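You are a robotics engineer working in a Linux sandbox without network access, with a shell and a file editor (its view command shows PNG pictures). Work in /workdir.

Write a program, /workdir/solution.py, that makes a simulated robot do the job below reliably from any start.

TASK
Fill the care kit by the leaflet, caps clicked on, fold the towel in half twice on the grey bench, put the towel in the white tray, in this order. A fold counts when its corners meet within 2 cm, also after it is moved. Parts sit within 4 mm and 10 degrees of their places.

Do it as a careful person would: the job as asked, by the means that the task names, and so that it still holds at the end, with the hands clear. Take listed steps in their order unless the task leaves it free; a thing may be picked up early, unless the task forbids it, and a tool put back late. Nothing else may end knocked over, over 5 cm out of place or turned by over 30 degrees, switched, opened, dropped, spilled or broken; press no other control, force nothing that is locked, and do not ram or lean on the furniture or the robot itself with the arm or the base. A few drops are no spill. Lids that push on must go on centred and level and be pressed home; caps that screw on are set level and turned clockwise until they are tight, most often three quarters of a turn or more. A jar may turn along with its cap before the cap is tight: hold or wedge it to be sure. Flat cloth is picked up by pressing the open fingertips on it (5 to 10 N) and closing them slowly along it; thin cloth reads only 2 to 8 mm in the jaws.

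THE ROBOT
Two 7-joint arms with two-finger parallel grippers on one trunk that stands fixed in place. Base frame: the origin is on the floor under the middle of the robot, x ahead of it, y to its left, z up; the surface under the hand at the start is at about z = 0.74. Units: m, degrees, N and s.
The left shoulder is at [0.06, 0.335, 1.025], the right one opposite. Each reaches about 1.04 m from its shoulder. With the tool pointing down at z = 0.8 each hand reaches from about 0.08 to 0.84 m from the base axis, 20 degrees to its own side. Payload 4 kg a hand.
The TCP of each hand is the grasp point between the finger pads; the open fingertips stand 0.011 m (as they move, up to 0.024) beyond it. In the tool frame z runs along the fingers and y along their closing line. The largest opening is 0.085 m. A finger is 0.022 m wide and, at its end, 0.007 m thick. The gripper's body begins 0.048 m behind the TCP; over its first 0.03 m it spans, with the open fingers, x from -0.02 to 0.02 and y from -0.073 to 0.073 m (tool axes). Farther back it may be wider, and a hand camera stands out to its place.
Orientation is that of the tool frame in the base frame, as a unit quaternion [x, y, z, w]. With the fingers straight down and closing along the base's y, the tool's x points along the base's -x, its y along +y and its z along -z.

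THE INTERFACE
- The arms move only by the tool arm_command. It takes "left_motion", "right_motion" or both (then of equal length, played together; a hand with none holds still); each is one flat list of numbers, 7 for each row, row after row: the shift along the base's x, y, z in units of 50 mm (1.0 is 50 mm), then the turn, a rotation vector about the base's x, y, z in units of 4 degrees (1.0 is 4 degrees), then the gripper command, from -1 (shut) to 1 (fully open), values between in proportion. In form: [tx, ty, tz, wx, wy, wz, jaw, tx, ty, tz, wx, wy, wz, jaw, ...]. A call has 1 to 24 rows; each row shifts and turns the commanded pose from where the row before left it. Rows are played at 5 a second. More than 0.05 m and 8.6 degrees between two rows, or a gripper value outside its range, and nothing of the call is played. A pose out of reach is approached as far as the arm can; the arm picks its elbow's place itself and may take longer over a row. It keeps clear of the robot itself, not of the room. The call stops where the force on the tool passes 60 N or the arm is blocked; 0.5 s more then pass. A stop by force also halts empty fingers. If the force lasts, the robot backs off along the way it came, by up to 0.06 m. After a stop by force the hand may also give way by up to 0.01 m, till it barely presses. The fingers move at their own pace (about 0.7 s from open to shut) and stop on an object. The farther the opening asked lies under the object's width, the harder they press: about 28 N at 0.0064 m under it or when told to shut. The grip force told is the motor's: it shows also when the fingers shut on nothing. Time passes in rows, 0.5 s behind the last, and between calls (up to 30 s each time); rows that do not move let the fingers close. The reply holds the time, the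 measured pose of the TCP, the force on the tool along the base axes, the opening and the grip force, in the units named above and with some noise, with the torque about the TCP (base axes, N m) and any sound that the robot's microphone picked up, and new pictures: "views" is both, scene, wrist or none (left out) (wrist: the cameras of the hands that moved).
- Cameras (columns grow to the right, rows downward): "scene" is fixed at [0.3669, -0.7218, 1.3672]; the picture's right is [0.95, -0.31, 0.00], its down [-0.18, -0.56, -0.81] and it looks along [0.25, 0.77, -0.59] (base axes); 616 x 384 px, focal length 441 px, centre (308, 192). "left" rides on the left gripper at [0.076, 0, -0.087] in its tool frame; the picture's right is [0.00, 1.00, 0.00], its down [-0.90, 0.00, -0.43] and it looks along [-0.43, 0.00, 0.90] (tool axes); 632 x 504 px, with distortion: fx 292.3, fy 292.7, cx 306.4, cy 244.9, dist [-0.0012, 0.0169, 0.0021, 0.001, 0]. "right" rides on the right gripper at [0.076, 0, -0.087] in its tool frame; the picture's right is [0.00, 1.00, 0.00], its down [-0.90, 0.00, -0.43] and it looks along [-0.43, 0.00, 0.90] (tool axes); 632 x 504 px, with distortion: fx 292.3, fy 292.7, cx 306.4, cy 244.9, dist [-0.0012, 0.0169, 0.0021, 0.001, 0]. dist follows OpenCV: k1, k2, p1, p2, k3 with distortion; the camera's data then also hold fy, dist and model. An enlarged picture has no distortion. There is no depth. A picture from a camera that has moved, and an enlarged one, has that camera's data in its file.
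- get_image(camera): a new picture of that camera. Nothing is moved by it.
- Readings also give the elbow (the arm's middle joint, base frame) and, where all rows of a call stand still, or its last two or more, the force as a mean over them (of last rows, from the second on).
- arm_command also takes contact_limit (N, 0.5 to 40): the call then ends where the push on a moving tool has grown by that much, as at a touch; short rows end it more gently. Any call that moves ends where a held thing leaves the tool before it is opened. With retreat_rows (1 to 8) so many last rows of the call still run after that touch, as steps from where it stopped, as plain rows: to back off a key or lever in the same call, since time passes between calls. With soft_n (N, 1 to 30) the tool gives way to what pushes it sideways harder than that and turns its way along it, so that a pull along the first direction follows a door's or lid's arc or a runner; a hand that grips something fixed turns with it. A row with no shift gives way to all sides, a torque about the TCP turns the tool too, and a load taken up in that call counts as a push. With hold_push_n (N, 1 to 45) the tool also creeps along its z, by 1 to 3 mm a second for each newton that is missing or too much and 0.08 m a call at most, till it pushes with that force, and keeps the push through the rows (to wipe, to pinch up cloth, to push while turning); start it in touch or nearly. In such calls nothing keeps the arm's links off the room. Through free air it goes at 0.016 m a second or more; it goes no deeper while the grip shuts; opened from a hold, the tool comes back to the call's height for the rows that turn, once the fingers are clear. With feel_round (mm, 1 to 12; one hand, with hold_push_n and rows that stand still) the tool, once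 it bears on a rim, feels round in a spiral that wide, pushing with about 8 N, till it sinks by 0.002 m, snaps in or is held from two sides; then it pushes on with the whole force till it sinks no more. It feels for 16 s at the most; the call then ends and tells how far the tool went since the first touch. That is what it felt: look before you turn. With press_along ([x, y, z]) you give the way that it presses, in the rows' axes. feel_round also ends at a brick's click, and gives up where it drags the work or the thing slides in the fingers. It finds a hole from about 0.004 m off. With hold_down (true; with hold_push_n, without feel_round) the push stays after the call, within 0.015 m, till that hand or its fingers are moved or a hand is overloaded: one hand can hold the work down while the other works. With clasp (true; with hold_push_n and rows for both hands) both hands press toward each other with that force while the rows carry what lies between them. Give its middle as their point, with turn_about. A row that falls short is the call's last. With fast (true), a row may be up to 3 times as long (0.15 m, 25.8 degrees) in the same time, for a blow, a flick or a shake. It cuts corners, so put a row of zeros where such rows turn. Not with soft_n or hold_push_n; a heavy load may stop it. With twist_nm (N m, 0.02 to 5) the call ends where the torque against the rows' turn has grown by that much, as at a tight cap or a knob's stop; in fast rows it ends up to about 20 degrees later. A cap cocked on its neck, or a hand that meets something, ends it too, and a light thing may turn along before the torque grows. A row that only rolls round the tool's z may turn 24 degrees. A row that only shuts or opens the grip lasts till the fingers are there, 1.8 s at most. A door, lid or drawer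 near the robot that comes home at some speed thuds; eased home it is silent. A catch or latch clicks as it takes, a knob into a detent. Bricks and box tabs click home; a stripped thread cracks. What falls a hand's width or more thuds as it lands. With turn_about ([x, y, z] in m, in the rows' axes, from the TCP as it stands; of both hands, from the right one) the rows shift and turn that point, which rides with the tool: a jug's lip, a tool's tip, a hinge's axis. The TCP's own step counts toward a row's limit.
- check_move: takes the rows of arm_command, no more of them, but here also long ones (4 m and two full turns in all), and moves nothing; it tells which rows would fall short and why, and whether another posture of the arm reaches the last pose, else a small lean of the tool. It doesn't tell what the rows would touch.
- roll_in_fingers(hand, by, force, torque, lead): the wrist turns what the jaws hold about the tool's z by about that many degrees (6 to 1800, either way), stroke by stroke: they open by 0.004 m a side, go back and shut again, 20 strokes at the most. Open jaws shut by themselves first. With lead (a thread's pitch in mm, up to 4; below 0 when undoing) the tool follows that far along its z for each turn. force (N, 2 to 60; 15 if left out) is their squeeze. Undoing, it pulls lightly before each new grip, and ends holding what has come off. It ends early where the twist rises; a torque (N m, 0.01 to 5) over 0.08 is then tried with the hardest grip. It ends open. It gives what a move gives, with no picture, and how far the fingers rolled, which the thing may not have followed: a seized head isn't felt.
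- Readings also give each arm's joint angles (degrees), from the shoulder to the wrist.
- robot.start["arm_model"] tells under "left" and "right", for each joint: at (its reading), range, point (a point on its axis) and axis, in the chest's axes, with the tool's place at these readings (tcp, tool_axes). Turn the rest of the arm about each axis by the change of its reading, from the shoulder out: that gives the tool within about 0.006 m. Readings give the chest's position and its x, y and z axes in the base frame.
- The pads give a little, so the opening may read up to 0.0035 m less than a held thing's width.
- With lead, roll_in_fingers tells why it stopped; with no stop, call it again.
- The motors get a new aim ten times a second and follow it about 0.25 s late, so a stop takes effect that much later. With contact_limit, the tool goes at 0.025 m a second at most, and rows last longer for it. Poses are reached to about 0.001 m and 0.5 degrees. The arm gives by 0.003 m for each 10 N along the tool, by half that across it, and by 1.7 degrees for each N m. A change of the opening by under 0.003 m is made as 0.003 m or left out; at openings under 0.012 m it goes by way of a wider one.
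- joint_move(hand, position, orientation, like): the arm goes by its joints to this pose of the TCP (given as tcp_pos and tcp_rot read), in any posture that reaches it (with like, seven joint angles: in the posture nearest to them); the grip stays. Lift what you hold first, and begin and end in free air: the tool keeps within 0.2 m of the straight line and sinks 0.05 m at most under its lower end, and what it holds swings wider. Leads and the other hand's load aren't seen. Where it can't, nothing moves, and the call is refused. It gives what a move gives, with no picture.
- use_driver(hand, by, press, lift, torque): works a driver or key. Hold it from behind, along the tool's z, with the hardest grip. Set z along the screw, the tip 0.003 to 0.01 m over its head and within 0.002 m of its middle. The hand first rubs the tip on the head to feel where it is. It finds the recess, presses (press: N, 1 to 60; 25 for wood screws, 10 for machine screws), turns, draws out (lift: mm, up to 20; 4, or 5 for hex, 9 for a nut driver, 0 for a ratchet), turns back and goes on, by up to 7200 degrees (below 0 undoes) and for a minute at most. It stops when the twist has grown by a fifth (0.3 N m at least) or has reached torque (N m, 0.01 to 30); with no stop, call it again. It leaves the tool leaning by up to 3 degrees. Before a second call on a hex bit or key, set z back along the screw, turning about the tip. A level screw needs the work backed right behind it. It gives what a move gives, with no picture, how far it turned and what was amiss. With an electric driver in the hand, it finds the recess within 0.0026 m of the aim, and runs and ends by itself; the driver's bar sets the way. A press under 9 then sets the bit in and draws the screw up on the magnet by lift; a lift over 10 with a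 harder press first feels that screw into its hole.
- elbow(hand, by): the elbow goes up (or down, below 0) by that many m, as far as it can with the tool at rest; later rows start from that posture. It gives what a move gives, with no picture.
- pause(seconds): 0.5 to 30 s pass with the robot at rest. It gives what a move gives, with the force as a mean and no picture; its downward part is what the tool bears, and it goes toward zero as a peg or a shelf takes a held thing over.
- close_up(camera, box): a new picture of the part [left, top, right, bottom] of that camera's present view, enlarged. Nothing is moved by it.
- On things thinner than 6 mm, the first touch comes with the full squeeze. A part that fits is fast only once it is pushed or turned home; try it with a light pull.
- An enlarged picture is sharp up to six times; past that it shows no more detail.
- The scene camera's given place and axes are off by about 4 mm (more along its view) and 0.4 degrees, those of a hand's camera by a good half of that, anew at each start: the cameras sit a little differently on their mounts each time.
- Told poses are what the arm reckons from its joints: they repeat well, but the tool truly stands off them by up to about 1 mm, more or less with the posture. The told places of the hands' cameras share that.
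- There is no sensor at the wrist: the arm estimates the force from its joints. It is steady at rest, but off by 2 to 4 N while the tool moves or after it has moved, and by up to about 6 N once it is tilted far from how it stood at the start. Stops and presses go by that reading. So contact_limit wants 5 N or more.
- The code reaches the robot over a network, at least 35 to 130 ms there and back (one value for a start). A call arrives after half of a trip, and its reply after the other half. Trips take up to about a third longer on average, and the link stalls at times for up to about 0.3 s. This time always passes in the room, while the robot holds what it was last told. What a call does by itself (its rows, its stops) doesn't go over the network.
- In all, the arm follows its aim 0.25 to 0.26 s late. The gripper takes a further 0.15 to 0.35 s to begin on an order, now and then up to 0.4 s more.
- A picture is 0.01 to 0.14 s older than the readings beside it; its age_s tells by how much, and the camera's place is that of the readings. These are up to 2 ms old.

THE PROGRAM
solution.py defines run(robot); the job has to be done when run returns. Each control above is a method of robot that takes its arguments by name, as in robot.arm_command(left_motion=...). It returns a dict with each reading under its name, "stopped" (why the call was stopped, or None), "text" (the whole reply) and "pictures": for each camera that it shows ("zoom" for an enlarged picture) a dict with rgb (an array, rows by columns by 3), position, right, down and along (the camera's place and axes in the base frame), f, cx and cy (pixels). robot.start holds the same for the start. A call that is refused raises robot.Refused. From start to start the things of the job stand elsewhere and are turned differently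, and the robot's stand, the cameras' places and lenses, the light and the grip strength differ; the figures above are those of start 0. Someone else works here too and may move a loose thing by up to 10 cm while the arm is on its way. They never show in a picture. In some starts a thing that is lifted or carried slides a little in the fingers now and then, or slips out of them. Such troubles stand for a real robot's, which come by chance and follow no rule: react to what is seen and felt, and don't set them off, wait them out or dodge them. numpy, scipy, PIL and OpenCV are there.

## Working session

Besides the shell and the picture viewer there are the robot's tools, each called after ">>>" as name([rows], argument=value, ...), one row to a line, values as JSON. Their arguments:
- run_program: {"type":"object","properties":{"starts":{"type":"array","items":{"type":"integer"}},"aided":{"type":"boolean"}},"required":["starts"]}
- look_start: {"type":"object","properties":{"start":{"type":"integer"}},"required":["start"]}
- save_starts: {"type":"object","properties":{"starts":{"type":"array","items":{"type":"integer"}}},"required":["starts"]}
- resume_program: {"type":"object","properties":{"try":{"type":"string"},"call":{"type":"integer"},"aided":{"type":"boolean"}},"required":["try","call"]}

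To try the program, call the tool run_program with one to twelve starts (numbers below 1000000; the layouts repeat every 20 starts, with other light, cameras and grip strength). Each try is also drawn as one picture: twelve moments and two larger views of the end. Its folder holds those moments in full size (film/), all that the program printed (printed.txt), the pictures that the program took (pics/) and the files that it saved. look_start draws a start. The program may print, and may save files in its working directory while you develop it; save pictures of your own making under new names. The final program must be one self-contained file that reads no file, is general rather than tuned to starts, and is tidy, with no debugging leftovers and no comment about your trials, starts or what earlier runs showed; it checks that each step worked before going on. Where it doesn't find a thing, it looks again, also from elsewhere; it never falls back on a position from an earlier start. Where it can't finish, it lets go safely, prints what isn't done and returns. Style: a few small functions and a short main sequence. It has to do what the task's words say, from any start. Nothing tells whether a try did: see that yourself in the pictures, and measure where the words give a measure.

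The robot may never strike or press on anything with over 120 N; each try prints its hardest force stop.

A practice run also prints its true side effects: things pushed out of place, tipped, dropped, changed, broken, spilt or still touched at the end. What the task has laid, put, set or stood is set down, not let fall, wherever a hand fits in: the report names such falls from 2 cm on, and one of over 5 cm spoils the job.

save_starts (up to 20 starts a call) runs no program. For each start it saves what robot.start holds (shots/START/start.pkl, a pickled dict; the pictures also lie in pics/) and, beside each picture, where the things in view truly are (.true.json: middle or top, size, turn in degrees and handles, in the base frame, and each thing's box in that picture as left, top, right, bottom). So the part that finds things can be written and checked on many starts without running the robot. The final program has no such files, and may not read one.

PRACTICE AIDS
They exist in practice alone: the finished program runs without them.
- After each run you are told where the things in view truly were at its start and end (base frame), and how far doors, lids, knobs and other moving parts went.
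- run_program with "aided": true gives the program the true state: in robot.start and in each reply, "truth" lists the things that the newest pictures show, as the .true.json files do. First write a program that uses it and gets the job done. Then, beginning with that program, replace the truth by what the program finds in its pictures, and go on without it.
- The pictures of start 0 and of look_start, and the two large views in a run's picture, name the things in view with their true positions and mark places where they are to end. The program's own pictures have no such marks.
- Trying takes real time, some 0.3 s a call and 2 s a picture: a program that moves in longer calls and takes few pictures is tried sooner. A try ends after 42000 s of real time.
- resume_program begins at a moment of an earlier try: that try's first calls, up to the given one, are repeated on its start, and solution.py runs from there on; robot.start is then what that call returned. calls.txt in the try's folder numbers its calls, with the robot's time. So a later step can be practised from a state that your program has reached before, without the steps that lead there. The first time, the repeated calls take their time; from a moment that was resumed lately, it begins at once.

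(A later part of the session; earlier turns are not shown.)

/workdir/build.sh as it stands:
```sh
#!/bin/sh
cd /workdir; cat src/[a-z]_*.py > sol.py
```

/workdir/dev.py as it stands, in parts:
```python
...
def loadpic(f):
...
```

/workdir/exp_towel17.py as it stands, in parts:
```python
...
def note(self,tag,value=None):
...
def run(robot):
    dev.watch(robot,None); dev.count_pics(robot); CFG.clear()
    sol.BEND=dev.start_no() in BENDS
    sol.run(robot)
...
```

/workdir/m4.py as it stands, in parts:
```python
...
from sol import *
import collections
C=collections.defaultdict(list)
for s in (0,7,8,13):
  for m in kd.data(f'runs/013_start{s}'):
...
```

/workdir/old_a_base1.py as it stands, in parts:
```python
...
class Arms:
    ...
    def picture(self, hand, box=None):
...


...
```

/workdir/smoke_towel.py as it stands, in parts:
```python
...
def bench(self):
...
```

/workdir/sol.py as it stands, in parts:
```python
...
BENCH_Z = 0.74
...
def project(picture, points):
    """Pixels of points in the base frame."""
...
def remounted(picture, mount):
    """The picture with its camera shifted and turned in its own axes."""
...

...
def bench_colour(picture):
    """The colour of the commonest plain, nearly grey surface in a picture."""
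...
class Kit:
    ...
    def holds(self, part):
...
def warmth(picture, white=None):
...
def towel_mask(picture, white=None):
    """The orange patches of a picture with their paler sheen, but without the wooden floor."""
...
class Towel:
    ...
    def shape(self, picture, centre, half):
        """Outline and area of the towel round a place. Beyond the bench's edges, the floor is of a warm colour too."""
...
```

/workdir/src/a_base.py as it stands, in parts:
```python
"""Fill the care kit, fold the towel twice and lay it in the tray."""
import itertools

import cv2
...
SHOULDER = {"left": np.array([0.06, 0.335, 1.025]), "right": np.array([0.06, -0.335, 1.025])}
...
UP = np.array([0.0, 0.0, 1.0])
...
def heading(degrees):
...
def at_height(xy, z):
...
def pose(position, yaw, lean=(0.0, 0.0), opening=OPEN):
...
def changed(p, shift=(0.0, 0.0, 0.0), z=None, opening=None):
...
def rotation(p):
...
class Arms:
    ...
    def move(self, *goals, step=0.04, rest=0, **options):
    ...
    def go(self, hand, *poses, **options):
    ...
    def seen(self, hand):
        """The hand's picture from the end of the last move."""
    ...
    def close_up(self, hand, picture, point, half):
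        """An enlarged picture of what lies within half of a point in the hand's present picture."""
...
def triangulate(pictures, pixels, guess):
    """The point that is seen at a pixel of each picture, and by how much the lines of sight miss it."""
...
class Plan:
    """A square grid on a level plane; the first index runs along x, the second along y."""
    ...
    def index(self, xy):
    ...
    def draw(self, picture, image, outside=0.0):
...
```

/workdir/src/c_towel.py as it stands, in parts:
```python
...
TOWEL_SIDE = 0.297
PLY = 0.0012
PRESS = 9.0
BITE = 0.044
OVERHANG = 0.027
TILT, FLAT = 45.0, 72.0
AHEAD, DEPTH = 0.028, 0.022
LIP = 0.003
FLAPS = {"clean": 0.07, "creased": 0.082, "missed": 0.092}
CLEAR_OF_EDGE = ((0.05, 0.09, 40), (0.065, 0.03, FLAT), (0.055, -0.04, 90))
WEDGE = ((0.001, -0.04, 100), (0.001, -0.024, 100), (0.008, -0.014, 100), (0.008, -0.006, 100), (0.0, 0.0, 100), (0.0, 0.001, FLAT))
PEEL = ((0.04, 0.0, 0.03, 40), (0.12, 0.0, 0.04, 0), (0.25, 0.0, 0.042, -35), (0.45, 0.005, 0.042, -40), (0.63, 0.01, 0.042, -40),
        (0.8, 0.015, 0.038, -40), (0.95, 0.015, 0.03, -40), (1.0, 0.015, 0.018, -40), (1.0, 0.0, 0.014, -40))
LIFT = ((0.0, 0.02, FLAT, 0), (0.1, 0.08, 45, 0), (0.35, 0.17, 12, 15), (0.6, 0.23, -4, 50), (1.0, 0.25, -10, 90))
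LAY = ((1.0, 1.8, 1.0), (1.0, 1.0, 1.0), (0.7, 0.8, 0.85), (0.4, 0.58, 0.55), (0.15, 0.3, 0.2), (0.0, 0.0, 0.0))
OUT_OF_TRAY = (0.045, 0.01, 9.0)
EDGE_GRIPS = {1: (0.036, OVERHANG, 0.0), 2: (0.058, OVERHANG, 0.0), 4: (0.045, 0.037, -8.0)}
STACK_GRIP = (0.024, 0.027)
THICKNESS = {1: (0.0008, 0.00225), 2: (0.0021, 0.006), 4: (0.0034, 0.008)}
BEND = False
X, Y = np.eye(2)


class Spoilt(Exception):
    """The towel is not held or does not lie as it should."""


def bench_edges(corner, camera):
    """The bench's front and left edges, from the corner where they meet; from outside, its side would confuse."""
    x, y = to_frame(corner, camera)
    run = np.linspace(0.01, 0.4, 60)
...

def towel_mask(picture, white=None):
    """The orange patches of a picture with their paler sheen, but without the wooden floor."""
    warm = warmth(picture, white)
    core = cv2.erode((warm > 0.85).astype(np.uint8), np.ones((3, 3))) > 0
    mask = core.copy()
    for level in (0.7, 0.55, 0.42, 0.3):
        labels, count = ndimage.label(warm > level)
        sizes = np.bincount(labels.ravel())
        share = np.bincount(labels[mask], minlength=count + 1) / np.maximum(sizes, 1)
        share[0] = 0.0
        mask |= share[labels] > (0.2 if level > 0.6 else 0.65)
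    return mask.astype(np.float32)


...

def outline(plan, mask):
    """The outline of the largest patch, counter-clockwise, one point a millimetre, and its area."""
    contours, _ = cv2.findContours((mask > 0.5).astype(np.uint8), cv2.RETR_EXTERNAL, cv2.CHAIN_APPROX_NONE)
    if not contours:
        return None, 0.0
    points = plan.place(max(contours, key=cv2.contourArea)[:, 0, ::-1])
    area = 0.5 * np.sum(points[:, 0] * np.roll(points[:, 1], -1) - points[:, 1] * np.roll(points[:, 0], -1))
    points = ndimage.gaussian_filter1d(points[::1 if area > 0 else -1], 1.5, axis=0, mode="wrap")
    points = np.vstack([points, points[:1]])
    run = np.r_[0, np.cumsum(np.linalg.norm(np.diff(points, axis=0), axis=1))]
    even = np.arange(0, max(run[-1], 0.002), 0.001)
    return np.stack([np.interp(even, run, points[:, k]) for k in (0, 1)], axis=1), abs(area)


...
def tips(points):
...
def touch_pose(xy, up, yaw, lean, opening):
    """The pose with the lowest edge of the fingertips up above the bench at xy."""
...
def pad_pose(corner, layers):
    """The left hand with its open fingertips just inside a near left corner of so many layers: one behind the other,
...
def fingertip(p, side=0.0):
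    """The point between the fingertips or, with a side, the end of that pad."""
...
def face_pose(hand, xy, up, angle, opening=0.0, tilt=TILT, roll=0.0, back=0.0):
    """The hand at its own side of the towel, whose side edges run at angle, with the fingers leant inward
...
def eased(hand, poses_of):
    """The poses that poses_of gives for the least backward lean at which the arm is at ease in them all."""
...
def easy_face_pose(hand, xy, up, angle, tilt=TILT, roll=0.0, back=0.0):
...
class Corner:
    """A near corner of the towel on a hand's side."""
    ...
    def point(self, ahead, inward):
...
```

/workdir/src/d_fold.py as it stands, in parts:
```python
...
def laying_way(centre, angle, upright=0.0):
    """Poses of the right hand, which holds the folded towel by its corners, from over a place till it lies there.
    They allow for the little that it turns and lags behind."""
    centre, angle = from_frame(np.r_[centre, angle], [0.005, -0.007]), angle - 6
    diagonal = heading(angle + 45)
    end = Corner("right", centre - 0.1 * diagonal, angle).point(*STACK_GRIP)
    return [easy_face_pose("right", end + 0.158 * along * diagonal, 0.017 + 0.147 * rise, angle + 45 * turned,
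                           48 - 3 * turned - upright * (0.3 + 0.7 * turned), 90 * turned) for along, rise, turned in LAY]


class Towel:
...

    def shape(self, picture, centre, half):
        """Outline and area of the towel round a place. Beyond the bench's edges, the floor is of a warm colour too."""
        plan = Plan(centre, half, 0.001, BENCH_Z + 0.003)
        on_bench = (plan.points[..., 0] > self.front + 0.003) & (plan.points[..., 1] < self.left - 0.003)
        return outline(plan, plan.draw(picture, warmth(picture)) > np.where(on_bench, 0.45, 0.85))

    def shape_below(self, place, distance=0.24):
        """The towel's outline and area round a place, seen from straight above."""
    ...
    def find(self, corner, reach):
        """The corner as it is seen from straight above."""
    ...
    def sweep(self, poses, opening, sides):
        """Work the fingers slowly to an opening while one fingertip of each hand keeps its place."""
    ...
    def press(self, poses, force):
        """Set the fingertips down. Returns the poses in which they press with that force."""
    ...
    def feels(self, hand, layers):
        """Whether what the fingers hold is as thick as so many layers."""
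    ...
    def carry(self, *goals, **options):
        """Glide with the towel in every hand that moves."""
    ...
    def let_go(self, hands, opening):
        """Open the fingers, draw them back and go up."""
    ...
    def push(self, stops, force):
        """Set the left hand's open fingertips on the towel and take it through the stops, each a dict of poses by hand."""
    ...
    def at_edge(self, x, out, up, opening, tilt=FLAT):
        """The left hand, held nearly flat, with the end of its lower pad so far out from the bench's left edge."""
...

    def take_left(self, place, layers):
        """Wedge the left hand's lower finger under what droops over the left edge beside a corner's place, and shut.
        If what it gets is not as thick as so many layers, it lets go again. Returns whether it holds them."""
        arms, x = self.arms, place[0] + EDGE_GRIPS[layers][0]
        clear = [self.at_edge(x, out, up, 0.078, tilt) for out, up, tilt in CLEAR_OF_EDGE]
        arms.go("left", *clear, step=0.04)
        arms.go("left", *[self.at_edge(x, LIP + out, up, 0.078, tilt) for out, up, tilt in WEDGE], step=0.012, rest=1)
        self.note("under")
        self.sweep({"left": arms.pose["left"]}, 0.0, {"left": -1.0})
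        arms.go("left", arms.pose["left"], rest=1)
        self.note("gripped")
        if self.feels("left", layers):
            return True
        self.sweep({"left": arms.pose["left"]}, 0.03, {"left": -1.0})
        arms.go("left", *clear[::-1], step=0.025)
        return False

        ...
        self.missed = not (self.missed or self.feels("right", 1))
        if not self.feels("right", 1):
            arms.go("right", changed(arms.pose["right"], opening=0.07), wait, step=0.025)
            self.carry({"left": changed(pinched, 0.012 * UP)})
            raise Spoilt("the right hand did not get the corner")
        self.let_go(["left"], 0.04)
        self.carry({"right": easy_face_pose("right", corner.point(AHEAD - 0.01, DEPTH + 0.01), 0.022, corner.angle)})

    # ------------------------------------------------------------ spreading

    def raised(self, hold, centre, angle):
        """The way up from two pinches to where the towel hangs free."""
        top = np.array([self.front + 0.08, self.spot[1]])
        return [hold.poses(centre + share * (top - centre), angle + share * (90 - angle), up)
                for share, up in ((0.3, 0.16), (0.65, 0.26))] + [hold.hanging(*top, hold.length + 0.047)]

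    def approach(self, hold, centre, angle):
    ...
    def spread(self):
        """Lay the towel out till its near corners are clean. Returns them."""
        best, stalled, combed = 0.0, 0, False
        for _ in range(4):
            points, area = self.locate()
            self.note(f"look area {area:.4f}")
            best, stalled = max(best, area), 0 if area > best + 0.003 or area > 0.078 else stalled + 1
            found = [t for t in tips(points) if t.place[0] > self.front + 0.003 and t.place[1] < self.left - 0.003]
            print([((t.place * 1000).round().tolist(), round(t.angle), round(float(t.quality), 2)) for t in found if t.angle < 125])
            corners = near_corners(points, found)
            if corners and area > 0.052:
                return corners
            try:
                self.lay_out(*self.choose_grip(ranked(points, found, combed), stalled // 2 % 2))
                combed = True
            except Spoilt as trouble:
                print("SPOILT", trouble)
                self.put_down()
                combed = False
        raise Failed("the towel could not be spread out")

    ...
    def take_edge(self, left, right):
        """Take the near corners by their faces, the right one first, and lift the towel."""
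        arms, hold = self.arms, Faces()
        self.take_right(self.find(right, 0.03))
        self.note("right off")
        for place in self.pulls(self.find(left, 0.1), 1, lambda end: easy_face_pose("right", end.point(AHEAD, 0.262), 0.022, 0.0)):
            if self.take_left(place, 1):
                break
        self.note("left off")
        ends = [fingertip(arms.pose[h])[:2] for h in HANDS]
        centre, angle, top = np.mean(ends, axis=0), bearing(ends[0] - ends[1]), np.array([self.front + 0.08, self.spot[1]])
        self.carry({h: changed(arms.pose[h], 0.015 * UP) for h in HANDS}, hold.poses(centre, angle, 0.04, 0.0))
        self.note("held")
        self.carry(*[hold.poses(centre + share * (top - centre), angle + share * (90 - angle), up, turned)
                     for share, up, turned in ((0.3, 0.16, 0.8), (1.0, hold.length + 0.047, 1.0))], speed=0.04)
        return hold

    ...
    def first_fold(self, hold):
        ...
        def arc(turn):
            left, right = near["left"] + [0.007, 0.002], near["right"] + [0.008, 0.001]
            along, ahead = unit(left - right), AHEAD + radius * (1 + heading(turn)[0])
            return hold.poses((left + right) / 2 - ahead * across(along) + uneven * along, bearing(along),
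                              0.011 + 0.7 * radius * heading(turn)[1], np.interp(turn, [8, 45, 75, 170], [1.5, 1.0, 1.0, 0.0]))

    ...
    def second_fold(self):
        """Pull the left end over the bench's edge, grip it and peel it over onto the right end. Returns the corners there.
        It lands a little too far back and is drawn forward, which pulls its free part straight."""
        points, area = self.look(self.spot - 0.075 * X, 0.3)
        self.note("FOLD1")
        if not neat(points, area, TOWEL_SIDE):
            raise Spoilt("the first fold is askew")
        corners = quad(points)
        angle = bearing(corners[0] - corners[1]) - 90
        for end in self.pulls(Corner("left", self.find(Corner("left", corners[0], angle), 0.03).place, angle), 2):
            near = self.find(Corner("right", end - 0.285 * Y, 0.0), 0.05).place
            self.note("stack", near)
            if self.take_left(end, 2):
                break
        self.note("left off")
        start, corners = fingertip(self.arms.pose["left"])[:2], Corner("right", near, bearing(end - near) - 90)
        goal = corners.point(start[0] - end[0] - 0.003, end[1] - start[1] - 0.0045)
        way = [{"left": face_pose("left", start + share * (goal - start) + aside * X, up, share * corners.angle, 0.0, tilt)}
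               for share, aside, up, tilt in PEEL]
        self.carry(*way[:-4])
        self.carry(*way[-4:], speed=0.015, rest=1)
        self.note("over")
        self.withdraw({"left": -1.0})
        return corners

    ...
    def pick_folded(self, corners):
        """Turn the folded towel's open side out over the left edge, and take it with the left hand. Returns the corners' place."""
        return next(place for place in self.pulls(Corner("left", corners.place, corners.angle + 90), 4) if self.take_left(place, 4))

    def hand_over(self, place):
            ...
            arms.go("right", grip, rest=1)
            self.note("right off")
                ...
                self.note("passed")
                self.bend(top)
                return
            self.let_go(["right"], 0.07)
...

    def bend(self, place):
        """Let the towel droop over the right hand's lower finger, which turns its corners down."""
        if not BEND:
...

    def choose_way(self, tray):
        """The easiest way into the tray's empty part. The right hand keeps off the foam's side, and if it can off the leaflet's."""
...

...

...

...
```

```bash
cd /workdir; cat dev.py; ls runs/060_start243 runs/060_start243/pics | head -120; grep -n -A2 -E "^flank|tip err|^bench|^survey" runs/060_start243/log.txt | cut -c1-220 | head -70
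```

```text
import time, json, glob, os, sys, numpy as np, cv2
T0=time.time()
LOG=open('log.txt','a') if 'runs/' in os.getcwd() else sys.stdout
def log(*a):
    print(*a,file=LOG,flush=True)
def truth(r,name,key='centre'):
    for x in r.get('truth') or []:
        if x['name']==name and key in x: return x
def note(self,tag):
    r=self.arms.reply; t=truth(r,'towel')
    log(f"{tag:10s} t{r['t']:.1f} real{time.time()-T0:.0f} stop={str(r['stopped'])[:40]}",*[f"|{h[0]} {np.round(r[h+'_tcp_pos'],3).tolist()} F{r[h+'_force']} w{r[h+'_gripper_width']*1000:.1f}" for h in('left','right')])
    if t: log('     ',(np.array(t['own_corners'])*1000-[0,0,740]).round().astype(int).tolist(),t['lies_open'],t['top_z'])
def loadpic(f):
    d=json.load(open(f[:-4]+'.json')); d={k:(np.array(v) if isinstance(v,list) else v) for k,v in d.items()}
    d['rgb']=cv2.imread(f)[:,:,::-1].copy(); return d
def start_no():
    return int(os.getcwd().split('start')[-1])
BENCH={0:(.748,-.236),1:(.648,-.286),2:(.698,-.336),3:(.748,-.336),4:(.698,-.286),5:(.598,-.336),6:(.748,-.186),7:(.798,-.386),8:(.598,-.336),9:(.748,-.236),10:(.598,-.386),11:(.598,-.386),12:(.598,-.336),13:(.698,-.336),14:(.698,-.286),15:(.648,-.336),16:(.748,-.336),17:(.748,-.236),18:(.648,-.186),19:(.648,-.286)}
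def install(sol):
    sol.print=log
    if hasattr(sol,'Towel'): sol.Towel.note=note
    if hasattr(sol,'Kit'): sol.Kit.note=kitnote
    play=sol.Arms.play
    def p(self,paths,**o):
        why=play(self,paths,**o)
        if why and 'as was asked' not in why:
            log('!!',why,{h:np.round(v[-1],3).tolist() for h,v in paths.items()}); (lambda *a: None)('!!',[l for l in self.reply['text'].split('\n') if not any(k in l for k in('chest','torque','elbow:','grip','tcp_rot'))])
        return why
    sol.Arms.play=p
def watch(robot,arms):
    """log every call with a sound, and things that moved while not held (aided only)"""
    TR={t['name']:t for t in robot.start.get('truth') or [] if 'centre' in t}; HELD={}
    cmd=robot.arm_command; JL=open('joints.jsonl','a')
    def arm_command(**k):
        r=cmd(**k)
        JL.write(json.dumps({'t':r['t'],'stop':r['stopped'],'opt':{a:b for a,b in k.items() if 'motion' not in a},'rows':max(len(v) for a,v in k.items() if 'motion' in a)//7,**{h:{'p':r[h+'_tcp_pos'],'q':r[h+'_tcp_rot'],'j':r[h+'_joint angles'],'e':r[h+'_elbow'],'f':r[h+'_force'],'w':r[h+'_gripper_width']} for h in('left','right') if h+'_motion' in k},'text':r['text'].split('\n')[:2]})+'\n'); JL.flush()
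        snd=[l for l in r['text'].split('\n') if 'heard' in l]
        if snd: log('   ',snd,r['t'])
        for t in r.get('truth') or []:
            if 'centre' not in t or t['name']=='towel': continue
            old=TR.get(t['name']); TR[t['name']]=t; n=t['name']
            rel=np.subtract(t['centre'],r['right_tcp_pos'])
            if np.linalg.norm(rel[:2])<0.012 and r['right_grip_force']>8: TR[n]=None
            elif old and np.linalg.norm(np.subtract(old['centre'],t['centre']))>0.003: log('  MOVED',n,old['centre'],t['centre'],old['yaw'],t['yaw'],t['tilt'],'t',r['t'],'tcp',r['right_tcp_pos'])
        return r
    robot.arm_command=arm_command

def kitnote(self,part,shift):
    import kd,sol
    r=self.arms.reply; a=truth(r,kd.NAMES[part.name])
    if not a: return
    if part.onto: b=np.array(truth(r,kd.NAMES[part.onto])['centre'][:2])
    else: return log('  true tilt',a['tilt'])
    R=sol.rotation(self.arms.pose['right']).inv()
    log('  aimerr',(R.apply(sol.at_height(shift[:2]-(b-a['centre'][:2]),0.))*1000).round(1)[:2].tolist(),a['tilt'])

PICS={}
def count_pics(robot):
    """keep the newest truth, so that pictures can be paired with it"""
    for name in('arm_command','get_image','close_up'):
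        def wrap(f):
            def g(**k):
                r=f(**k)
                if r.get('pictures'): PICS.update(r['pictures']); PICS['truth']=truth(r,'towel') or PICS.get('truth')
                return r
            return g
        setattr(robot,name,wrap(getattr(robot,name)))
def snap(arms,tag,hand,corner,out):
    import pickle
    n=len(glob.glob('snap_*.pkl'))
    pickle.dump(dict(tag=tag,hand=hand,corner=corner,out=out,wide=PICS[hand],zoom=PICS['zoom'],truth=truth(arms.reply,'towel')),open(f'snap_{n:02d}.pkl','wb'))
runs/060_start243:
calls.txt
film
film.png
joints.jsonl
log.txt
pics
printed.txt
snap_00_look.pkl
snap_01_lifted.pkl
snap_02_look.pkl
snap_03_find.pkl
snap_04_look.pkl
snap_05_lifted.pkl
snap_06_look.pkl
snap_07_find.pkl
snap_08_rightgrip.pkl
snap_09_find.pkl
snap_10_find.pkl
snap_11_look.pkl
snap_12_lifted.pkl
snap_13_look.pkl
snap_14_lifted.pkl
snap_15_look.pkl
snap_16_find.pkl
snap_17_rightgrip.pkl
snap_18_find.pkl
snap_19_find.pkl
snap_20_gripped.pkl
snap_21_find.pkl
snap_22_gripped.pkl
snap_23_find.pkl
snap_24_gripped.pkl
snap_25_look.pkl
snap_26_lifted.pkl
snap_27_look.pkl
snap_28_find.pkl
snap_29_rightgrip.pkl
snap_30_find.pkl
snap_31_find.pkl
snap_32_gripped.pkl
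snap_33_lifted.pkl
snap_34_off.pkl
solution.py

runs/060_start243/pics:
000_left.json
000_left.png
000_right.json
000_right.png
000_scene.json
000_scene.png
001_right.json
001_right.png
002_right.json
002_right.png
004_right.json
004_right.png
005_right.json
005_right.png
007_right.json
007_right.png
008_right.json
008_right.png
009_right.json
009_right.png
012_right.json
012_right.png
015_right.json
015_right.png
020_right.json
020_right.png
021_right.json
021_right.png
024_right.json
024_right.png
026_right.json
026_right.png
033_right.json
033_right.png
034_right.json
034_right.png
037_right.json
037_right.png
039_right.json
039_right.png
044_right.json
044_right.png
046_right.json
046_right.png
048_right.json
048_right.png
051_right.json
051_right.png
056_right.json
056_right.png
058_right.json
058_right.png
060_right.json
060_right.png
063_right.json
063_right.png
068_right.json
068_right.png
069_right.json
069_right.png
072_right.json
072_right.png
074_right.json
074_right.png
079_right.json
079_right.png
080_right.json
080_right.png
083_right.json
083_right.png
085_right.json
085_right.png
093_right.json
093_right.png
1:survey [0.5328, -0.4174, 346.3325] [ 1.   1.5  0.7 -3.2  1.2 -1. ] 0.97
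2-  found orange lid [0.423, 0.069, 0.018]
3-  found mist bottle [0.297, 0.024, 0.002]
--
146:bench [0.3493, 0.3099, 0.0992] [ 1.6  1.7 -1.8  3.5 -4.1 -0.1] 0.96
147-look area 0.0229 t275.0 real462 stop=None |l [0.555, 0.059, 1.091] F[0.4, 0.0, -1.3] w85.1 |r [0.478, -0.322, 1.018] F[-1.0, 0.2, -1.2] w85.1
148-      [[701, 18, 1], [673, 116, 1], [528, 81, 1], [565, -4, 1]] 0.29 0.83
--
167:flank      t330.9 real731 stop=None |l [0.484, -0.016, 0.86] F[0.8, 0.9, -1.3] w10.4 |r [0.498, -0.132, 0.821] F[-2.7, -0.4, -1.8] w70.4
168-      [[583, -59, 12], [624, 148, 1], [385, 175, 2], [470, -92, 53]] 0.69 0.862
169:flank      t332.5 real738 stop=None |l [0.484, -0.016, 0.86] F[1.5, 0.6, -1.3] w10.4 |r [0.452, -0.129, 0.838] F[-2.6, -0.3, -2.0] w70.4
170-      [[583, -59, 12], [624, 148, 1], [385, 175, 2], [470, -92, 53]] 0.69 0.862
171-   flank [12.0, 8.0, -21.0] 11.1
172:   tip err [-3, 17, -6]
173-Beginning anew: the right hand did not get the corner
174-look area 0.0595 t342.8 real772 stop=None |l [0.534, 0.061, 1.092] F[-0.3, 0.8, 1.4] w82.9 |r [0.479, -0.262, 1.02] F[-0.1, 0.3, -1.7] w84.5
--
194:flank      t392.7 real963 stop=None |l [0.453, -0.039, 0.871] F[0.3, 1.0, -0.6] w2.9 |r [0.43, -0.151, 0.821] F[-3.4, 0.0, -1.0] w70.4
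195-      [[380, -112, 63], [381, 156, 5], [609, 147, 9], [487, -28, 41]] 0.62 0.874
196:flank      t394.5 real973 stop=None |l [0.453, -0.039, 0.871] F[0.0, 1.2, -0.8] w2.9 |r [0.387, -0.132, 0.838] F[-1.4, -0.2, -2.2] w70.4
197-      [[380, -112, 63], [381, 156, 5], [609, 147, 9], [487, -28, 40]] 0.62 0.874
198-   flank [-28.0, -7.0, -28.0] 2.0
199:   tip err [-3, 11, -23]
200-rightgrip  t399.6 real1005 stop=None |l [0.453, -0.039, 0.871] F[0.2, 0.9, -0.8] w2.9 |r [0.389, -0.091, 0.801] F[-1.1, -1.2, -3.2] w1.6
201-      [[378, -115, 62], [381, 156, 5], [609, 147, 9], [487, -28, 40]] 0.63 0.874
--
248:flank      t522.7 real1555 stop=None |l [0.472, 0.013, 0.86] F[0.2, 1.5, -1.8] w1.9 |r [0.474, -0.104, 0.82] F[-1.0, -0.3, -1.0] w70.1
249-      [[431, -70, 42], [569, -54, 25], [653, 149, 10], [385, 181, 1]] 0.63 0.856
250:flank      t524.3 real1564 stop=None |l [0.472, 0.012, 0.86] F[0.9, 1.6, -2.0] w1.9 |r [0.428, -0.094, 0.837] F[-1.5, -0.2, -3.2] w70.1
251-      [[431, -70, 42], [569, -54, 25], [653, 149, 10], [385, 181, 1]] 0.63 0.856
252-   flank [-6.0, -17.0, -26.0] 0.1
253:   tip err [-1, 1, 0]
254-rightgrip  t529.9 real1592 stop=None |l [0.472, 0.012, 0.86] F[0.8, 2.0, -1.4] w1.9 |r [0.44, -0.056, 0.803] F[-3.6, -1.1, -1.3] w1.9
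255-      [[431, -71, 46], [569, -54, 25], [653, 149, 10], [385, 181, 1]] 0.63 0.856
--
309:flank      t681.1 real2394 stop=None |l [0.46, 0.025, 0.86] F[1.6, 2.3, -1.5] w2.4 |r [0.466, -0.09, 0.82] F[-3.3, 0.2, -1.8] w70.4
310-      [[429, -49, 62], [587, -43, 23], [648, 170, 7], [378, 201, 1]] 0.64 0.861
311:flank      t682.7 real2401 stop=None |l [0.46, 0.025, 0.86] F[1.6, 2.1, -1.3] w2.4 |r [0.419, -0.082, 0.838] F[-2.6, -0.2, -3.5] w70.4
312-      [[429, -49, 61], [587, -43, 23], [648, 170, 7], [378, 201, 1]] 0.64 0.861
313-   flank [2.0, -9.0, -7.0] 0.1
314:   tip err [0, 1, 0]
315-rightgrip  t688.9 real2424 stop=None |l [0.46, 0.025, 0.86] F[1.5, 2.3, -1.4] w2.4 |r [0.439, -0.036, 0.822] F[-1.9, -0.5, -1.5] w1.9
316-      [[429, -49, 63], [587, -43, 23], [648, 170, 7], [378, 201, 1]] 0.64 0.861
```

```bash
cd /workdir
cat > flank_set.py <<'E'
"""collect flank zooms with the true corner"""
import sys,glob,re,ast,json,pickle,numpy as np,dev,sol
out=[]
for run in sys.argv[1:]:
  for d in sorted(glob.glob(f'runs/{run}_start*')):
    L=open(d+'/log.txt').read().split('\n'); bench=None; fl=[]; mount=np.zeros(6)
    for i,l in enumerate(L):
        if l.startswith('bench'): bench=ast.literal_eval(re.search(r'\[.*?\]',l)[0])
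        if l.startswith('survey'): mount=np.array(re.findall(r'\[(.*?)\]',l)[1].split(),float)/1000
        if l.startswith('flank '):
            c=np.array(ast.literal_eval(re.search(r'\[\[.*\]\]',L[i+1])[0]))/1000+[0,0,.74]
            r=np.array(ast.literal_eval(re.search(r'\|r (\[.*?\])',l)[1])); lf=np.array(ast.literal_eval(re.search(r'\|l (\[.*?\])',l)[1]))
            fl.append((r,c,lf))
    fs=sorted(glob.glob(d+'/pics/*.json')); k=0
    for a,b in zip(fs,fs[1:]):
        if k<len(fl) and a.endswith('right.json') and b.endswith('zoom.json'):
            pa,pb=json.load(open(a)),json.load(open(b))
            if np.linalg.norm(np.subtract(pa['position'],pb['position']))<0.002 and abs(np.linalg.norm(pa['position']-fl[k][0])-0.1155)<0.006:
                r,c,lf=fl[k]; k+=1
                cand=c[(c[:,0]<lf[0]+0.03)]; tip=cand[np.linalg.norm(cand-lf,axis=1).argmin()]
                out.append(dict(run=d[5:],k=k-1,wide=a[:-5]+'.png',zoom=b[:-5]+'.png',tip=tip,bench=bench,mount=mount,left=lf))
    if k!=len(fl): print('missing',d,k,len(fl))
pickle.dump(out,open('flank_set.pkl','wb')); print(len(out))
E
python3 flank_set.py 059 060
```

```text
102
```

```bash
cd /workdir; cat > t38.py <<'E'
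import sys,pickle,re,ast,numpy as np,cv2,dev,sol
from sol import *
S=pickle.load(open('flank_set.pkl','rb'))
def new_mask(picture,white,front,left,lo=0.55):
    rows,cols=picture['rgb'].shape[:2]
    plan=np.array([[front+0.01,left-0.01],[front+0.01,-0.6],[front+0.45,-0.6],[front+0.45,left-0.01]])
    v,u=np.indices((rows,cols))+0.5
    ray=picture['along']+((u-picture['cx'])/picture['f'])[...,None]*picture['right']+((v-picture['cy'])/picture['f'])[...,None]*picture['down']
    hit=picture['position']+ray*((BENCH_Z-picture['position'][2])/np.minimum(ray[...,2],-1e-3))[...,None]
    on=(hit[...,0]>front+0.005)&(hit[...,1]<left-0.005)
    return warmth(picture,white)>np.where(on,lo,0.85)
def low(mask,picture,place,reach):
    scale = picture["f"] / np.linalg.norm(place - picture["position"])
    labels = ndimage.label(mask, np.ones((3, 3)))[0]
    pixels = np.argwhere((labels > 0) & (np.bincount(labels.ravel())[labels] > 300))[:, ::-1] + 0.5
    pixels = pixels[np.linalg.norm(pixels - project(picture, place), axis=1) < reach * scale]
    if not len(pixels): return None
    return pixels[pixels[:, 1] > pixels[:, 1].max() - 0.001 * scale].mean(axis=0) + [0.0, 0.001 * scale]
res={}
for s in S:
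    z=remounted(dev.loadpic(s['zoom']),s['mount']); w=dev.loadpic(s['wide']); white=bench_colour(w)
    place=np.r_[s['left'][:2]+[-0.03,-0.06],0.808]
    true=project(z,s['tip']); scale=z['f']/np.linalg.norm(s['tip']-z['position'])
    row=[]
    for name,m in [('old',towel_mask(z,white))]+[(lo,new_mask(z,white,*s['bench'][:2],lo)) for lo in (0.45,0.55,0.62,0.7)]:
        p=low(m,z,place,0.062); e=99 if p is None else np.linalg.norm(p-true)/scale*1000
        res.setdefault(name,[]).append(e); row.append(round(e))
    if max(row)>4: print(s['run'],s['k'],row,s['zoom'].split('/')[-1])
for k,v in res.items(): v=np.array(v); print(k,(v>4).sum(),(v>10).sum(),np.median(v).round(1))
E
python3 t38.py
```

```text
059_start221 3 [51, 1, 1, 1, 1] 227_zoom.png
059_start223 2 [151, 151, 151, 151, 151] 213_zoom.png
059_start223 3 [144, 144, 144, 144, 144] 215_zoom.png
059_start226 0 [5, 7, 5, 5, 5] 171_zoom.png
059_start226 1 [5, 10, 10, 5, 5] 173_zoom.png
059_start230 2 [73, 74, 74, 74, 73] 217_zoom.png
059_start230 3 [79, 78, 78, 78, 78] 219_zoom.png
059_start235 0 [4, 6, 4, 4, 4] 171_zoom.png
059_start235 1 [3, 8, 3, 4, 4] 173_zoom.png
060_start243 1 [24, 1, 1, 1, 1] 176_zoom.png
060_start243 2 [10, 10, 10, 10, 10] 208_zoom.png
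060_start243 4 [1, 1, 2, 2, 6] 275_zoom.png
060_start245 2 [4, 4, 5, 5, 5] 214_zoom.png
060_start253 1 [24, 2, 2, 2, 2] 182_zoom.png
old 12 8 1.6
0.45 11 5 1.5
0.55 10 6 1.6
0.62 9 5 1.5
0.7 11 5 1.6
```

```bash
cd /workdir; python3 - <<'E'
import re
p='src/c_towel.py'; s=open(p).read()
def rep(a,b):
    global s
    assert s.count(a)==1,(a,s.count(a)); s=s.replace(a,b)
rep('''WEDGE = ((0.001, -0.04, 100), (0.001, -0.024, 100), (0.008, -0.014, 100), (0.008, -0.006, 100), (0.0, 0.0, 100), (0.0, 0.001, FLAT))
PEEL = ((0.04, 0.0, 0.03, 40), (0.12, 0.0, 0.04, 0), (0.25, 0.0, 0.042, -35), (0.45, 0.005, 0.042, -40), (0.63, 0.01, 0.042, -40),
        (0.8, 0.015, 0.038, -40), (0.95, 0.015, 0.03, -40), (1.0, 0.015, 0.018, -40), (1.0, 0.0, 0.014, -40))
''','''WEDGE = ((0.004, -0.04, 100), (0.004, -0.024, 100), (0.011, -0.014, 100), (0.011, -0.006, 100), (0.003, 0.0, 100), (0.003, 0.001, FLAT))
SHORT_WEDGE = ((0.004, -0.04, 100), (0.004, -0.016, 100), (0.006, -0.008, 100), (0.003, 0.0, 100), (0.003, 0.009, 80), (-0.007, 0.009, FLAT))
PEEL = ((0.04, 0.0, 0.03, 40), (0.12, 0.0, 0.04, 0), (0.25, 0.004, 0.042, -35), (0.45, 0.01, 0.042, -40), (0.63, 0.012, 0.042, -40),
        (0.8, 0.009, 0.038, -40), (0.95, 0.003, 0.03, -40), (1.0, 0.0, 0.018, -40), (1.0, 0.0, 0.014, -40))
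''')
rep("OVERHANG = 0.027\n","")
rep("LIP = 0.003\n","")
rep('''EDGE_GRIPS = {1: (0.036, OVERHANG, 0.0), 2: (0.058, OVERHANG, 0.0), 4: (0.045, 0.037, -8.0)}
''','')
rep('''BEND = False
X, Y = np.eye(2)
''','''X, Y = np.eye(2)

# How the left hand takes so many layers over the bench's left edge: how far from their corner,
# with what overhang in each try, and with the towel at what angle.
EdgeGrip = collections.namedtuple("EdgeGrip", "layers ahead overhangs angle")
CLEAN = EdgeGrip(1, 0.036, (0.027, 0.017, 0.027), 0.0)
CREASED = EdgeGrip(1, 0.022, (0.017, 0.027, 0.014), 0.0)
STRIP = EdgeGrip(2, 0.058, (0.027, 0.031, 0.035), 0.0)
SQUARE = EdgeGrip(4, 0.045, (0.037, 0.037, 0.037), -8.0)
''')
a=s.index('def towel_mask'); b=s.index('def outline')
s=s[:a]+'''def sight_ends(picture):
    """Where the lines of sight of an enlarged picture meet the level of the bench."""
    v, u = np.indices(picture["rgb"].shape[:2])[..., None] + 0.5
    sight = picture["f"] * picture["along"] + (u - picture["cx"]) * picture["right"] + (v - picture["cy"]) * picture["down"]
    return picture["position"] + sight * (BENCH_Z - picture["position"][2]) / np.minimum(sight[..., 2:], -1.0)


def lowest_point(picture, mask, place, reach):
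    """The lowest pixel of a picture's mask within reach of a place, or None."""
    scale = picture["f"] / np.linalg.norm(place - picture["position"])
    labels = ndimage.label(mask, np.ones((3, 3)))[0]
    pixels = np.argwhere((labels > 0) & (np.bincount(labels.ravel())[labels] > 300))[:, ::-1] + 0.5
    pixels = pixels[np.linalg.norm(pixels - project(picture, place), axis=1) < reach * scale]
    if not len(pixels):
        return None
    return pixels[pixels[:, 1] > pixels[:, 1].max() - 0.001 * scale].mean(axis=0) + [0.0, 0.001 * scale]


'''+s[b:]
rep("angle - 6\n","angle - 3\n")
open(p,'w').write(s)

p='src/a_base.py'; s=open(p).read()
rep("import itertools\n","import collections\nimport itertools\n")
open(p,'w').write(s)

p='src/d_fold.py'; s=open(p).read()
rep('''    def shape(self, picture, centre, half):
        """Outline and area of the towel round a place. Beyond the bench's edges, the floor is of a warm colour too."""
        plan = Plan(centre, half, 0.001, BENCH_Z + 0.003)
        on_bench = (plan.points[..., 0] > self.front + 0.003) & (plan.points[..., 1] < self.left - 0.003)
        return outline(plan, plan.draw(picture, warmth(picture)) > np.where(on_bench, 0.45, 0.85))
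''','''    def on_bench(self, places):
        return (places[..., 0] > self.front + 0.003) & (places[..., 1] < self.left - 0.003)

    def shape(self, picture, centre, half):
        """Outline and area of the towel round a place. Beyond the bench's edges, the floor is of a warm colour too."""
        plan = Plan(centre, half, 0.001, BENCH_Z + 0.003)
        return outline(plan, plan.draw(picture, warmth(picture)) > np.where(self.on_bench(plan.points), 0.45, 0.85))
''')
rep("found = [t for t in tips(points) if t.place[0] > self.front + 0.003 and t.place[1] < self.left - 0.003]","found = [t for t in tips(points) if self.on_bench(t.place)]")
a=s.index('    def take_left'); b=s.index('    # ------------------------------------------------------------ spreading')
s=s[:a]+'''    def take_left(self, place, grip):
        """Wedge the left hand's lower finger under what droops over the left edge beside a corner's place, and shut.
        If what it gets is too thick or too thin, it lets go again. Returns whether it holds."""
        arms, x = self.arms, place[0] + grip.ahead
        clear, wedge = [[self.at_edge(x, out, up, 0.078, tilt) for out, up, tilt in way]
                        for way in (CLEAR_OF_EDGE, WEDGE if place[1] > self.left + 0.022 else SHORT_WEDGE)]
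        arms.go("left", *clear, step=0.04)
        arms.go("left", *wedge, step=0.012, rest=1)
        self.note("under")
        self.sweep({"left": arms.pose["left"]}, 0.0, {"left": -1.0})
        arms.go("left", arms.pose["left"], rest=1)
        self.note("gripped")
        if self.feels("left", grip.layers):
            return True
        self.sweep({"left": arms.pose["left"]}, 0.03, {"left": -1.0})
        arms.go("left", changed(arms.pose["left"], 0.02 * np.r_[Y, 0.0]), *clear[::-1], step=0.025)
        return False

    def pulls(self, corner, grip, follow=None):
        """Pull a corner out over the bench's left edge and yield its place, for each try at a grip. A right hand that holds
        the towel follows by the pose that follow gives. The folded towel is measured by its inner side, for it slides
        off if it is pulled too far."""
        farthest = SHOULDER["left"][0] + np.sqrt(0.634 ** 2 - (self.left + 0.05) ** 2) - grip.ahead
        ahead, square = min(max(corner.place[0], 0.31, self.front + 0.05), farthest), grip is SQUARE
        for out in grip.overhangs:
            end = Corner("left", np.array([ahead, self.left + out]), grip.angle)
            stops = [{"left": pad_pose(c, grip.layers)} for c in (corner, end)]
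            if follow:
                stops[0]["right"], stops[1]["right"] = self.arms.pose["right"], follow(end)
            self.push(stops, 6.0)
            points = self.shape_below(end.point(0.02, 0.075 if square else 0.035), 0.3 if square else 0.24)[0]
            x = (points[np.abs(points[:, 1] - self.left + 0.012) < 0.012, 0] - (out + 0.024) * heading(grip.angle)[1]).min(initial=ahead)
            beside = points[np.abs(points[:, 0] - x - 0.035) < 0.035, 1]
            y = beside.min(initial=9.0) + TOWEL_SIDE / 2 + 0.011 if square else beside.max(initial=-9.0)
            print("   edge", round(x - end.place[0], 3), "overhang", round(y - self.left, 3), round(beside.max(initial=-9.0) - self.left, 3))
            if abs(y - self.left) > 0.08 or abs(x - ahead) > 0.05:
                break
            corner = Corner("left", np.array([x, y + 0.003]), grip.angle)
            if (-0.016 if square else 0.003 - out) < y - end.place[1] < 0.013:
                yield np.array([x, end.place[1]])
                corner.place[1] = corner.place[1] if square else end.place[1]
        raise Spoilt("the left hand did not get the towel's edge")

    def hanging_tip(self, views, place):
        """The corner that hangs free near a place, as the right hand sees it from these views, or None."""
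        arms, pictures, pixels = self.arms, [], []
        for view in views:
            arms.go("right", view, step=0.025, rest=2, views="wrist")
            self.note("flank")
            wide = arms.seen("right")
            pictures.append(arms.close_up("right", wide, place, 0.07))
            mask = warmth(pictures[-1], bench_colour(wide)) > np.where(self.on_bench(sight_ends(pictures[-1])), 0.61, 0.85)
            pixels.append(lowest_point(pictures[-1], mask, place, 0.062))
        if any(pixel is None for pixel in pixels):
            return None
        tip, miss = triangulate(pictures, pixels, place)
        print("   flank", ((tip - place) * 1000).round().tolist(), round(miss * 1000, 1))
        self.note("tip", tip)
        return tip if miss < 0.004 and np.linalg.norm(tip - place) < 0.055 and tip[2] > BENCH_Z + 0.01 else None

    def take_right(self, corner):
        """The left hand pinches the right side edge up, and the right hand shuts on the corner that then hangs free.
        If that fails, the edge is set down again; the next try leaves a flap of another length."""
        arms, yaw = self.arms, 270 + corner.angle
        flap = FLAPS["missed" if self.missed else "creased" if self.creased_near else "clean"]
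        pinch = touch_pose(corner.point(flap + BITE / 2, 0.028), PLY, yaw, (0.0, 0.0), BITE)
        lifted = touch_pose(corner.point(flap - 0.005, 0.028), 0.06 + flap / 2, yaw, -35 * heading(corner.angle + 90), 0.0)

        def round_tip(tip, *shifts):
            def poses(back):
                p = face_pose("right", tip, 0.0, corner.angle, 0.0, 55, np.interp(tip[2] - lifted[2], [-0.04, -0.015], [-65, -10]), back)
                return [changed(p, tip + rotation(p).apply(np.add([AHEAD, 0.0, DEPTH], shift)) - fingertip(p), opening=0.07) for shift in shifts]
            return eased("right", poses)

        low = at_height(corner.point(flap - 0.04, -0.017), BENCH_Z + 0.035)
        wait, = round_tip(low, (0.03, 0.0, -0.13))
        arms.move({"left": changed(pinch, 0.08 * UP), "right": wait}, step=0.05)
        self.sweep(self.press({"left": pinch}, PRESS), 0.0, {"left": -1.0})
        pinched = arms.pose["left"]
        self.carry({"left": lifted})
        for aside in (0.0, 0.016, -0.016):
            tip = self.hanging_tip(round_tip(low, *[(-0.015, aside + y, -0.09) for y in (0.027, -0.027)]), low + [-0.005, -0.003, 0.033])
            if tip is None:
                continue
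            before, grip = round_tip(tip, (0.0, 0.0, -0.05), (0.0, 0.0, 0.0))
            arms.go("right", before, grip, step=0.015, rest=1, contact_limit=15)
            arms.go("right", changed(grip, opening=0.0), rest=1)
            self.note("rightgrip")
            if self.feels("right", 1):
                self.missed = False
                self.let_go(["left"], 0.04)
                return self.carry({"right": easy_face_pose("right", corner.point(AHEAD - 0.01, DEPTH + 0.01), 0.022, corner.angle)})
            arms.go("right", grip, before, step=0.025)
        self.missed = not self.missed
        arms.go("right", wait, step=0.025)
        self.carry({"left": changed(pinched, 0.012 * UP)})
        raise Spoilt("the right hand did not get the corner")

'''+s[b:]
rep('''        for place in self.pulls(self.find(left, 0.1), 1, lambda end: easy_face_pose("right", end.point(AHEAD, 0.262), 0.022, 0.0)):
            if self.take_left(place, 1):
                break
''','''        grip = CREASED if self.creased_near else CLEAN
        for place in self.pulls(self.find(left, 0.1), grip, lambda end: easy_face_pose("right", end.point(AHEAD, 0.262), 0.022, 0.0)):
            if self.take_left(place, grip):
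                break
''')
rep('near["left"] + [0.007, 0.002], near["right"] + [0.008, 0.001]','near["left"] + [-0.005, 0.002], near["right"] + [0.007, 0.003]')
rep("0.03).place, angle), 2):","0.03).place, angle), STRIP):")
rep("if self.take_left(end, 2):","if self.take_left(end, STRIP):")
rep("corners.angle + 90), 4) if self.take_left(place, 4))","corners.angle + 90), SQUARE) if self.take_left(place, SQUARE))")
rep("                self.bend(top)\n","")
a=s.index('    def bend'); b=s.index('    def choose_way'); s=s[:a]+s[b:]
rep('''        It lands a little too far back and is drawn forward, which pulls its free part straight."""''','''        It goes in a slight bow, which pulls its free part straight."""''')
open(p,'w').write(s)
E
grep -n "OVERHANG\|LIP\b\|EDGE_GRIPS\|towel_mask\|BEND" src/*.py; ./build.sh
sed -e 's/    sol.BEND=dev.start_no() in BENDS/    sol.PEEL=PEEL0 if dev.start_no()%2==0 else tuple((a,0.0,c,d) for a,b,c,d in PEEL0)/' -e 's/^BENDS=.*/PEEL0=sol.PEEL/' exp_towel17.py > exp_towel18.py; tail -8 exp_towel18.py; cat smoke_towel.py
```

```text
src/c_towel.py:9:OVERHANG = 0.027
src/c_towel.py:12:LIP = 0.003
src/c_towel.py:21:EDGE_GRIPS = {1: (0.036, OVERHANG, 0.0), 2: (0.058, OVERHANG, 0.0), 4: (0.045, 0.037, -8.0)}
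src/c_towel.py:24:BEND = False
src/c_towel.py:54:def towel_mask(picture, white=None):
src/c_towel.py:71:    labels = ndimage.label(towel_mask(picture, white), np.ones((3, 3)))[0]
src/d_fold.py:240:        arms, x = self.arms, place[0] + EDGE_GRIPS[layers][0]
src/d_fold.py:243:        arms.go("left", *[self.at_edge(x, LIP + out, up, 0.078, tilt) for out, up, tilt in WEDGE], step=0.012, rest=1)
src/d_fold.py:258:        ahead, out, angle = EDGE_GRIPS[layers]
src/d_fold.py:552:        if not BEND:
    finally: dev.log('in tray',mm(to_frame(tray,corners(self))-POCKET))
Towel.check_stowed=check
def run(robot):
    dev.watch(robot,None); dev.count_pics(robot); CFG.clear()
    sol.PEEL=PEEL0 if dev.start_no()%2==0 else tuple((a,0.0,c,d) for a,b,c,d in PEEL0)
    sol.run(robot)
LIMIT=420
PEEL0=sol.PEEL
import sys; sys.path.insert(0,'/workdir'); import os, importlib, builtins
import numpy as np, fake, sol, dev
os.environ['SMOKE']='1'; ex=importlib.import_module(sys.argv[1])
from sol import *
from truth import things
play=Arms.play; worst=[]
def body(q):
    w=q[6]/2; pts=[]
    for z,x,y in((finger_length(q[6]),0.011,w+0.007),(0.0,0.011,w+0.009),(-0.02,0.014,w+0.02),(-0.035,0.018,w+0.03),(-0.05,0.02,max(w+0.03,0.05)),(-0.075,0.02,0.065),(-0.1,0.038,0.06)):
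        pts+=[(a*x,b*y,z) for a in(-1,0,1) for b in(-1,1)]+([(a*x,0,z) for a in(-1,1)] if z<-0.04 else [(a*x,b*w,z) for a in(-1,1) for b in(-1,1)])
    for z in np.arange(-0.12,-0.36,-0.03): pts+=[(0.046*np.cos(a),0.046*np.sin(a),z) for a in np.arange(0,6.28,0.6)]
    pts+=[(x,y,z) for x in(0.06,0.095) for y in(-0.025,0,0.025) for z in(-0.08,-0.12)]
    return q[:3]+rotation(q).apply(pts)
gaps={}; lows={}
def p(self,paths,**o):
    for k in range(len(next(iter(paths.values())))):
        a,b=[body(paths[h][k] if h in paths else self.pose[h]) for h in HANDS]
        d=np.linalg.norm(a[:,None]-b,axis=-1).min()
        if d<0.04 and not o.get('contact_limit'): gaps[TAG[0]]=min(gaps.get(TAG[0],1),round(float(d),3))
        bx,by=dev.BENCH[dev.start_no()%20]
        for h,c in(('l',a),('r',b)):
            c=c[(c[:,0]>bx-0.396)&(c[:,1]<by+0.6425)]
            if len(c) and c[:,2].min()<0.742: lows[TAG[0]+h]=min(lows.get(TAG[0]+h,1),round(float(c[:,2].min())-0.74,3))
    if o.get('contact_limit')==5: paths={h:v[:1] for h,v in paths.items()}
    for h,v in paths.items():
        for q in v:
            L=stretch(h,q)
            if stretch(h,q,-UPPER_ARM*UP)<0.33 and np.linalg.norm(q[4:6])>40: worst.append((TAG[0]+'^',h,round(float(stretch(h,q,-UPPER_ARM*UP)),3)))
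            if L<0.255 or L>0.722: worst.append((TAG[0],h,round(float(L),3)))
    return play(self,paths,**o)
Arms.play=p; TAG=['']
sol.lowest_point=lambda p,w,place,r:project(p,place)
def rect(lo,hi):
    lo,hi=np.array(lo),np.array(hi); plan=Plan((lo+hi)/2,0.3,0.001,0.74); return outline(plan,((plan.points[...,:2]>lo)&(plan.points[...,:2]<hi)).all(axis=-1).astype(float))
def shape(self,picture,centre,half):
    import inspect
    fn=[f.function for f in inspect.stack()[1:5]]; x=self.spot[0]-0.136; y=self.spot[1]
    if 'locate' in fn:
        self.k=getattr(self,'k',0)+1
        return rect(self.spot-[0.1,0.12],self.spot+[0.1,0.12]) if self.k==1 else rect((x,y-0.148),(x+0.28,y+0.148))
    if 'check_stowed' in fn: return rect(np.array(centre[:2])-0.07,np.array(centre[:2])+0.07)
    if 'pulls' in fn and '<genexpr>' not in fn:
        x0=max(0.31,self.front+0.05,x)
        return rect((x0,self.left-0.27),(x0+0.15,self.left+0.027))
    x=max(0.31,self.front+0.05,x)
    if '<genexpr>' in fn:
        c=np.array([x,self.left+0.037]); plan=Plan(c,0.3,0.001,0.74); q=to_frame(np.r_[c,-98.],plan.points)
        return outline(plan,((q>0)&(q<0.148)).all(axis=-1).astype(float))
    if 'check_folded' in fn: return rect((x,self.left-0.265),(x+0.148,self.left-0.117))
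    if 'second_fold' in fn: return rect((x,y-0.148),(x+0.148,y+0.148)) if ('look' in fn or centre[1]>y) else rect((x,self.left-0.265),(x+0.148,self.left+0.027))
    return rect((x,y-0.148),(x+0.28,y+0.148))
Towel.shape=shape
for k in THICKNESS: THICKNESS[k]=(0,1)
real_note=Towel.note
def nt(self,tag,value=None):
    TAG[0]=tag
    if os.getcwd().endswith('start0'): real_note(self,tag,value)
Towel.note=nt
def bench(self):
    bx,by=dev.BENCH[dev.start_no()%20]; self.front,self.left=bx-0.396,by+0.6425
    self.spot=np.array([np.clip(0.36,self.front+0.035,self.front+0.085)+TOWEL_SIDE/2,self.left-0.17])
ex.real_survey=bench
def fill(self): self.tray=TRAY
if not os.environ.get('NOKIT'): Kit.fill=fill
Kit.follow_tray=lambda s,p:True
for n in map(int,sys.argv[2:]):
    os.chdir('/workdir'); T=things(n); tr=T['white tray']
    for yaw in (tr['yaw'],tr['yaw']+180):
        f=np.r_[tr['centre'][:2],yaw]
        if to_frame(f,T['blue mist cap']['centre'])[1]<0: TRAY=f
    os.makedirs(f'/tmp/fake_start{n}',exist_ok=True); os.chdir(f'/tmp/fake_start{n}')
    f=fake.Fake(n); dev.LOG=open('log.txt','w'); worst.clear(); gaps.clear(); lows.clear()
    ex.run(f)
    w={}
    for tag,h,L in worst: w.setdefault((tag,h),[]).append(L)
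    builtins.print(n,f.n,round(f.r['t']),{k:(min(v),max(v)) for k,v in w.items()},'GAPS',gaps,'LOW',lows,TAG)Traceback (most recent call last):
  File "<stdin>", line 50, in <module>
  File "<stdin>", line 5, in rep
AssertionError: ('angle - 6\n', 0)
```

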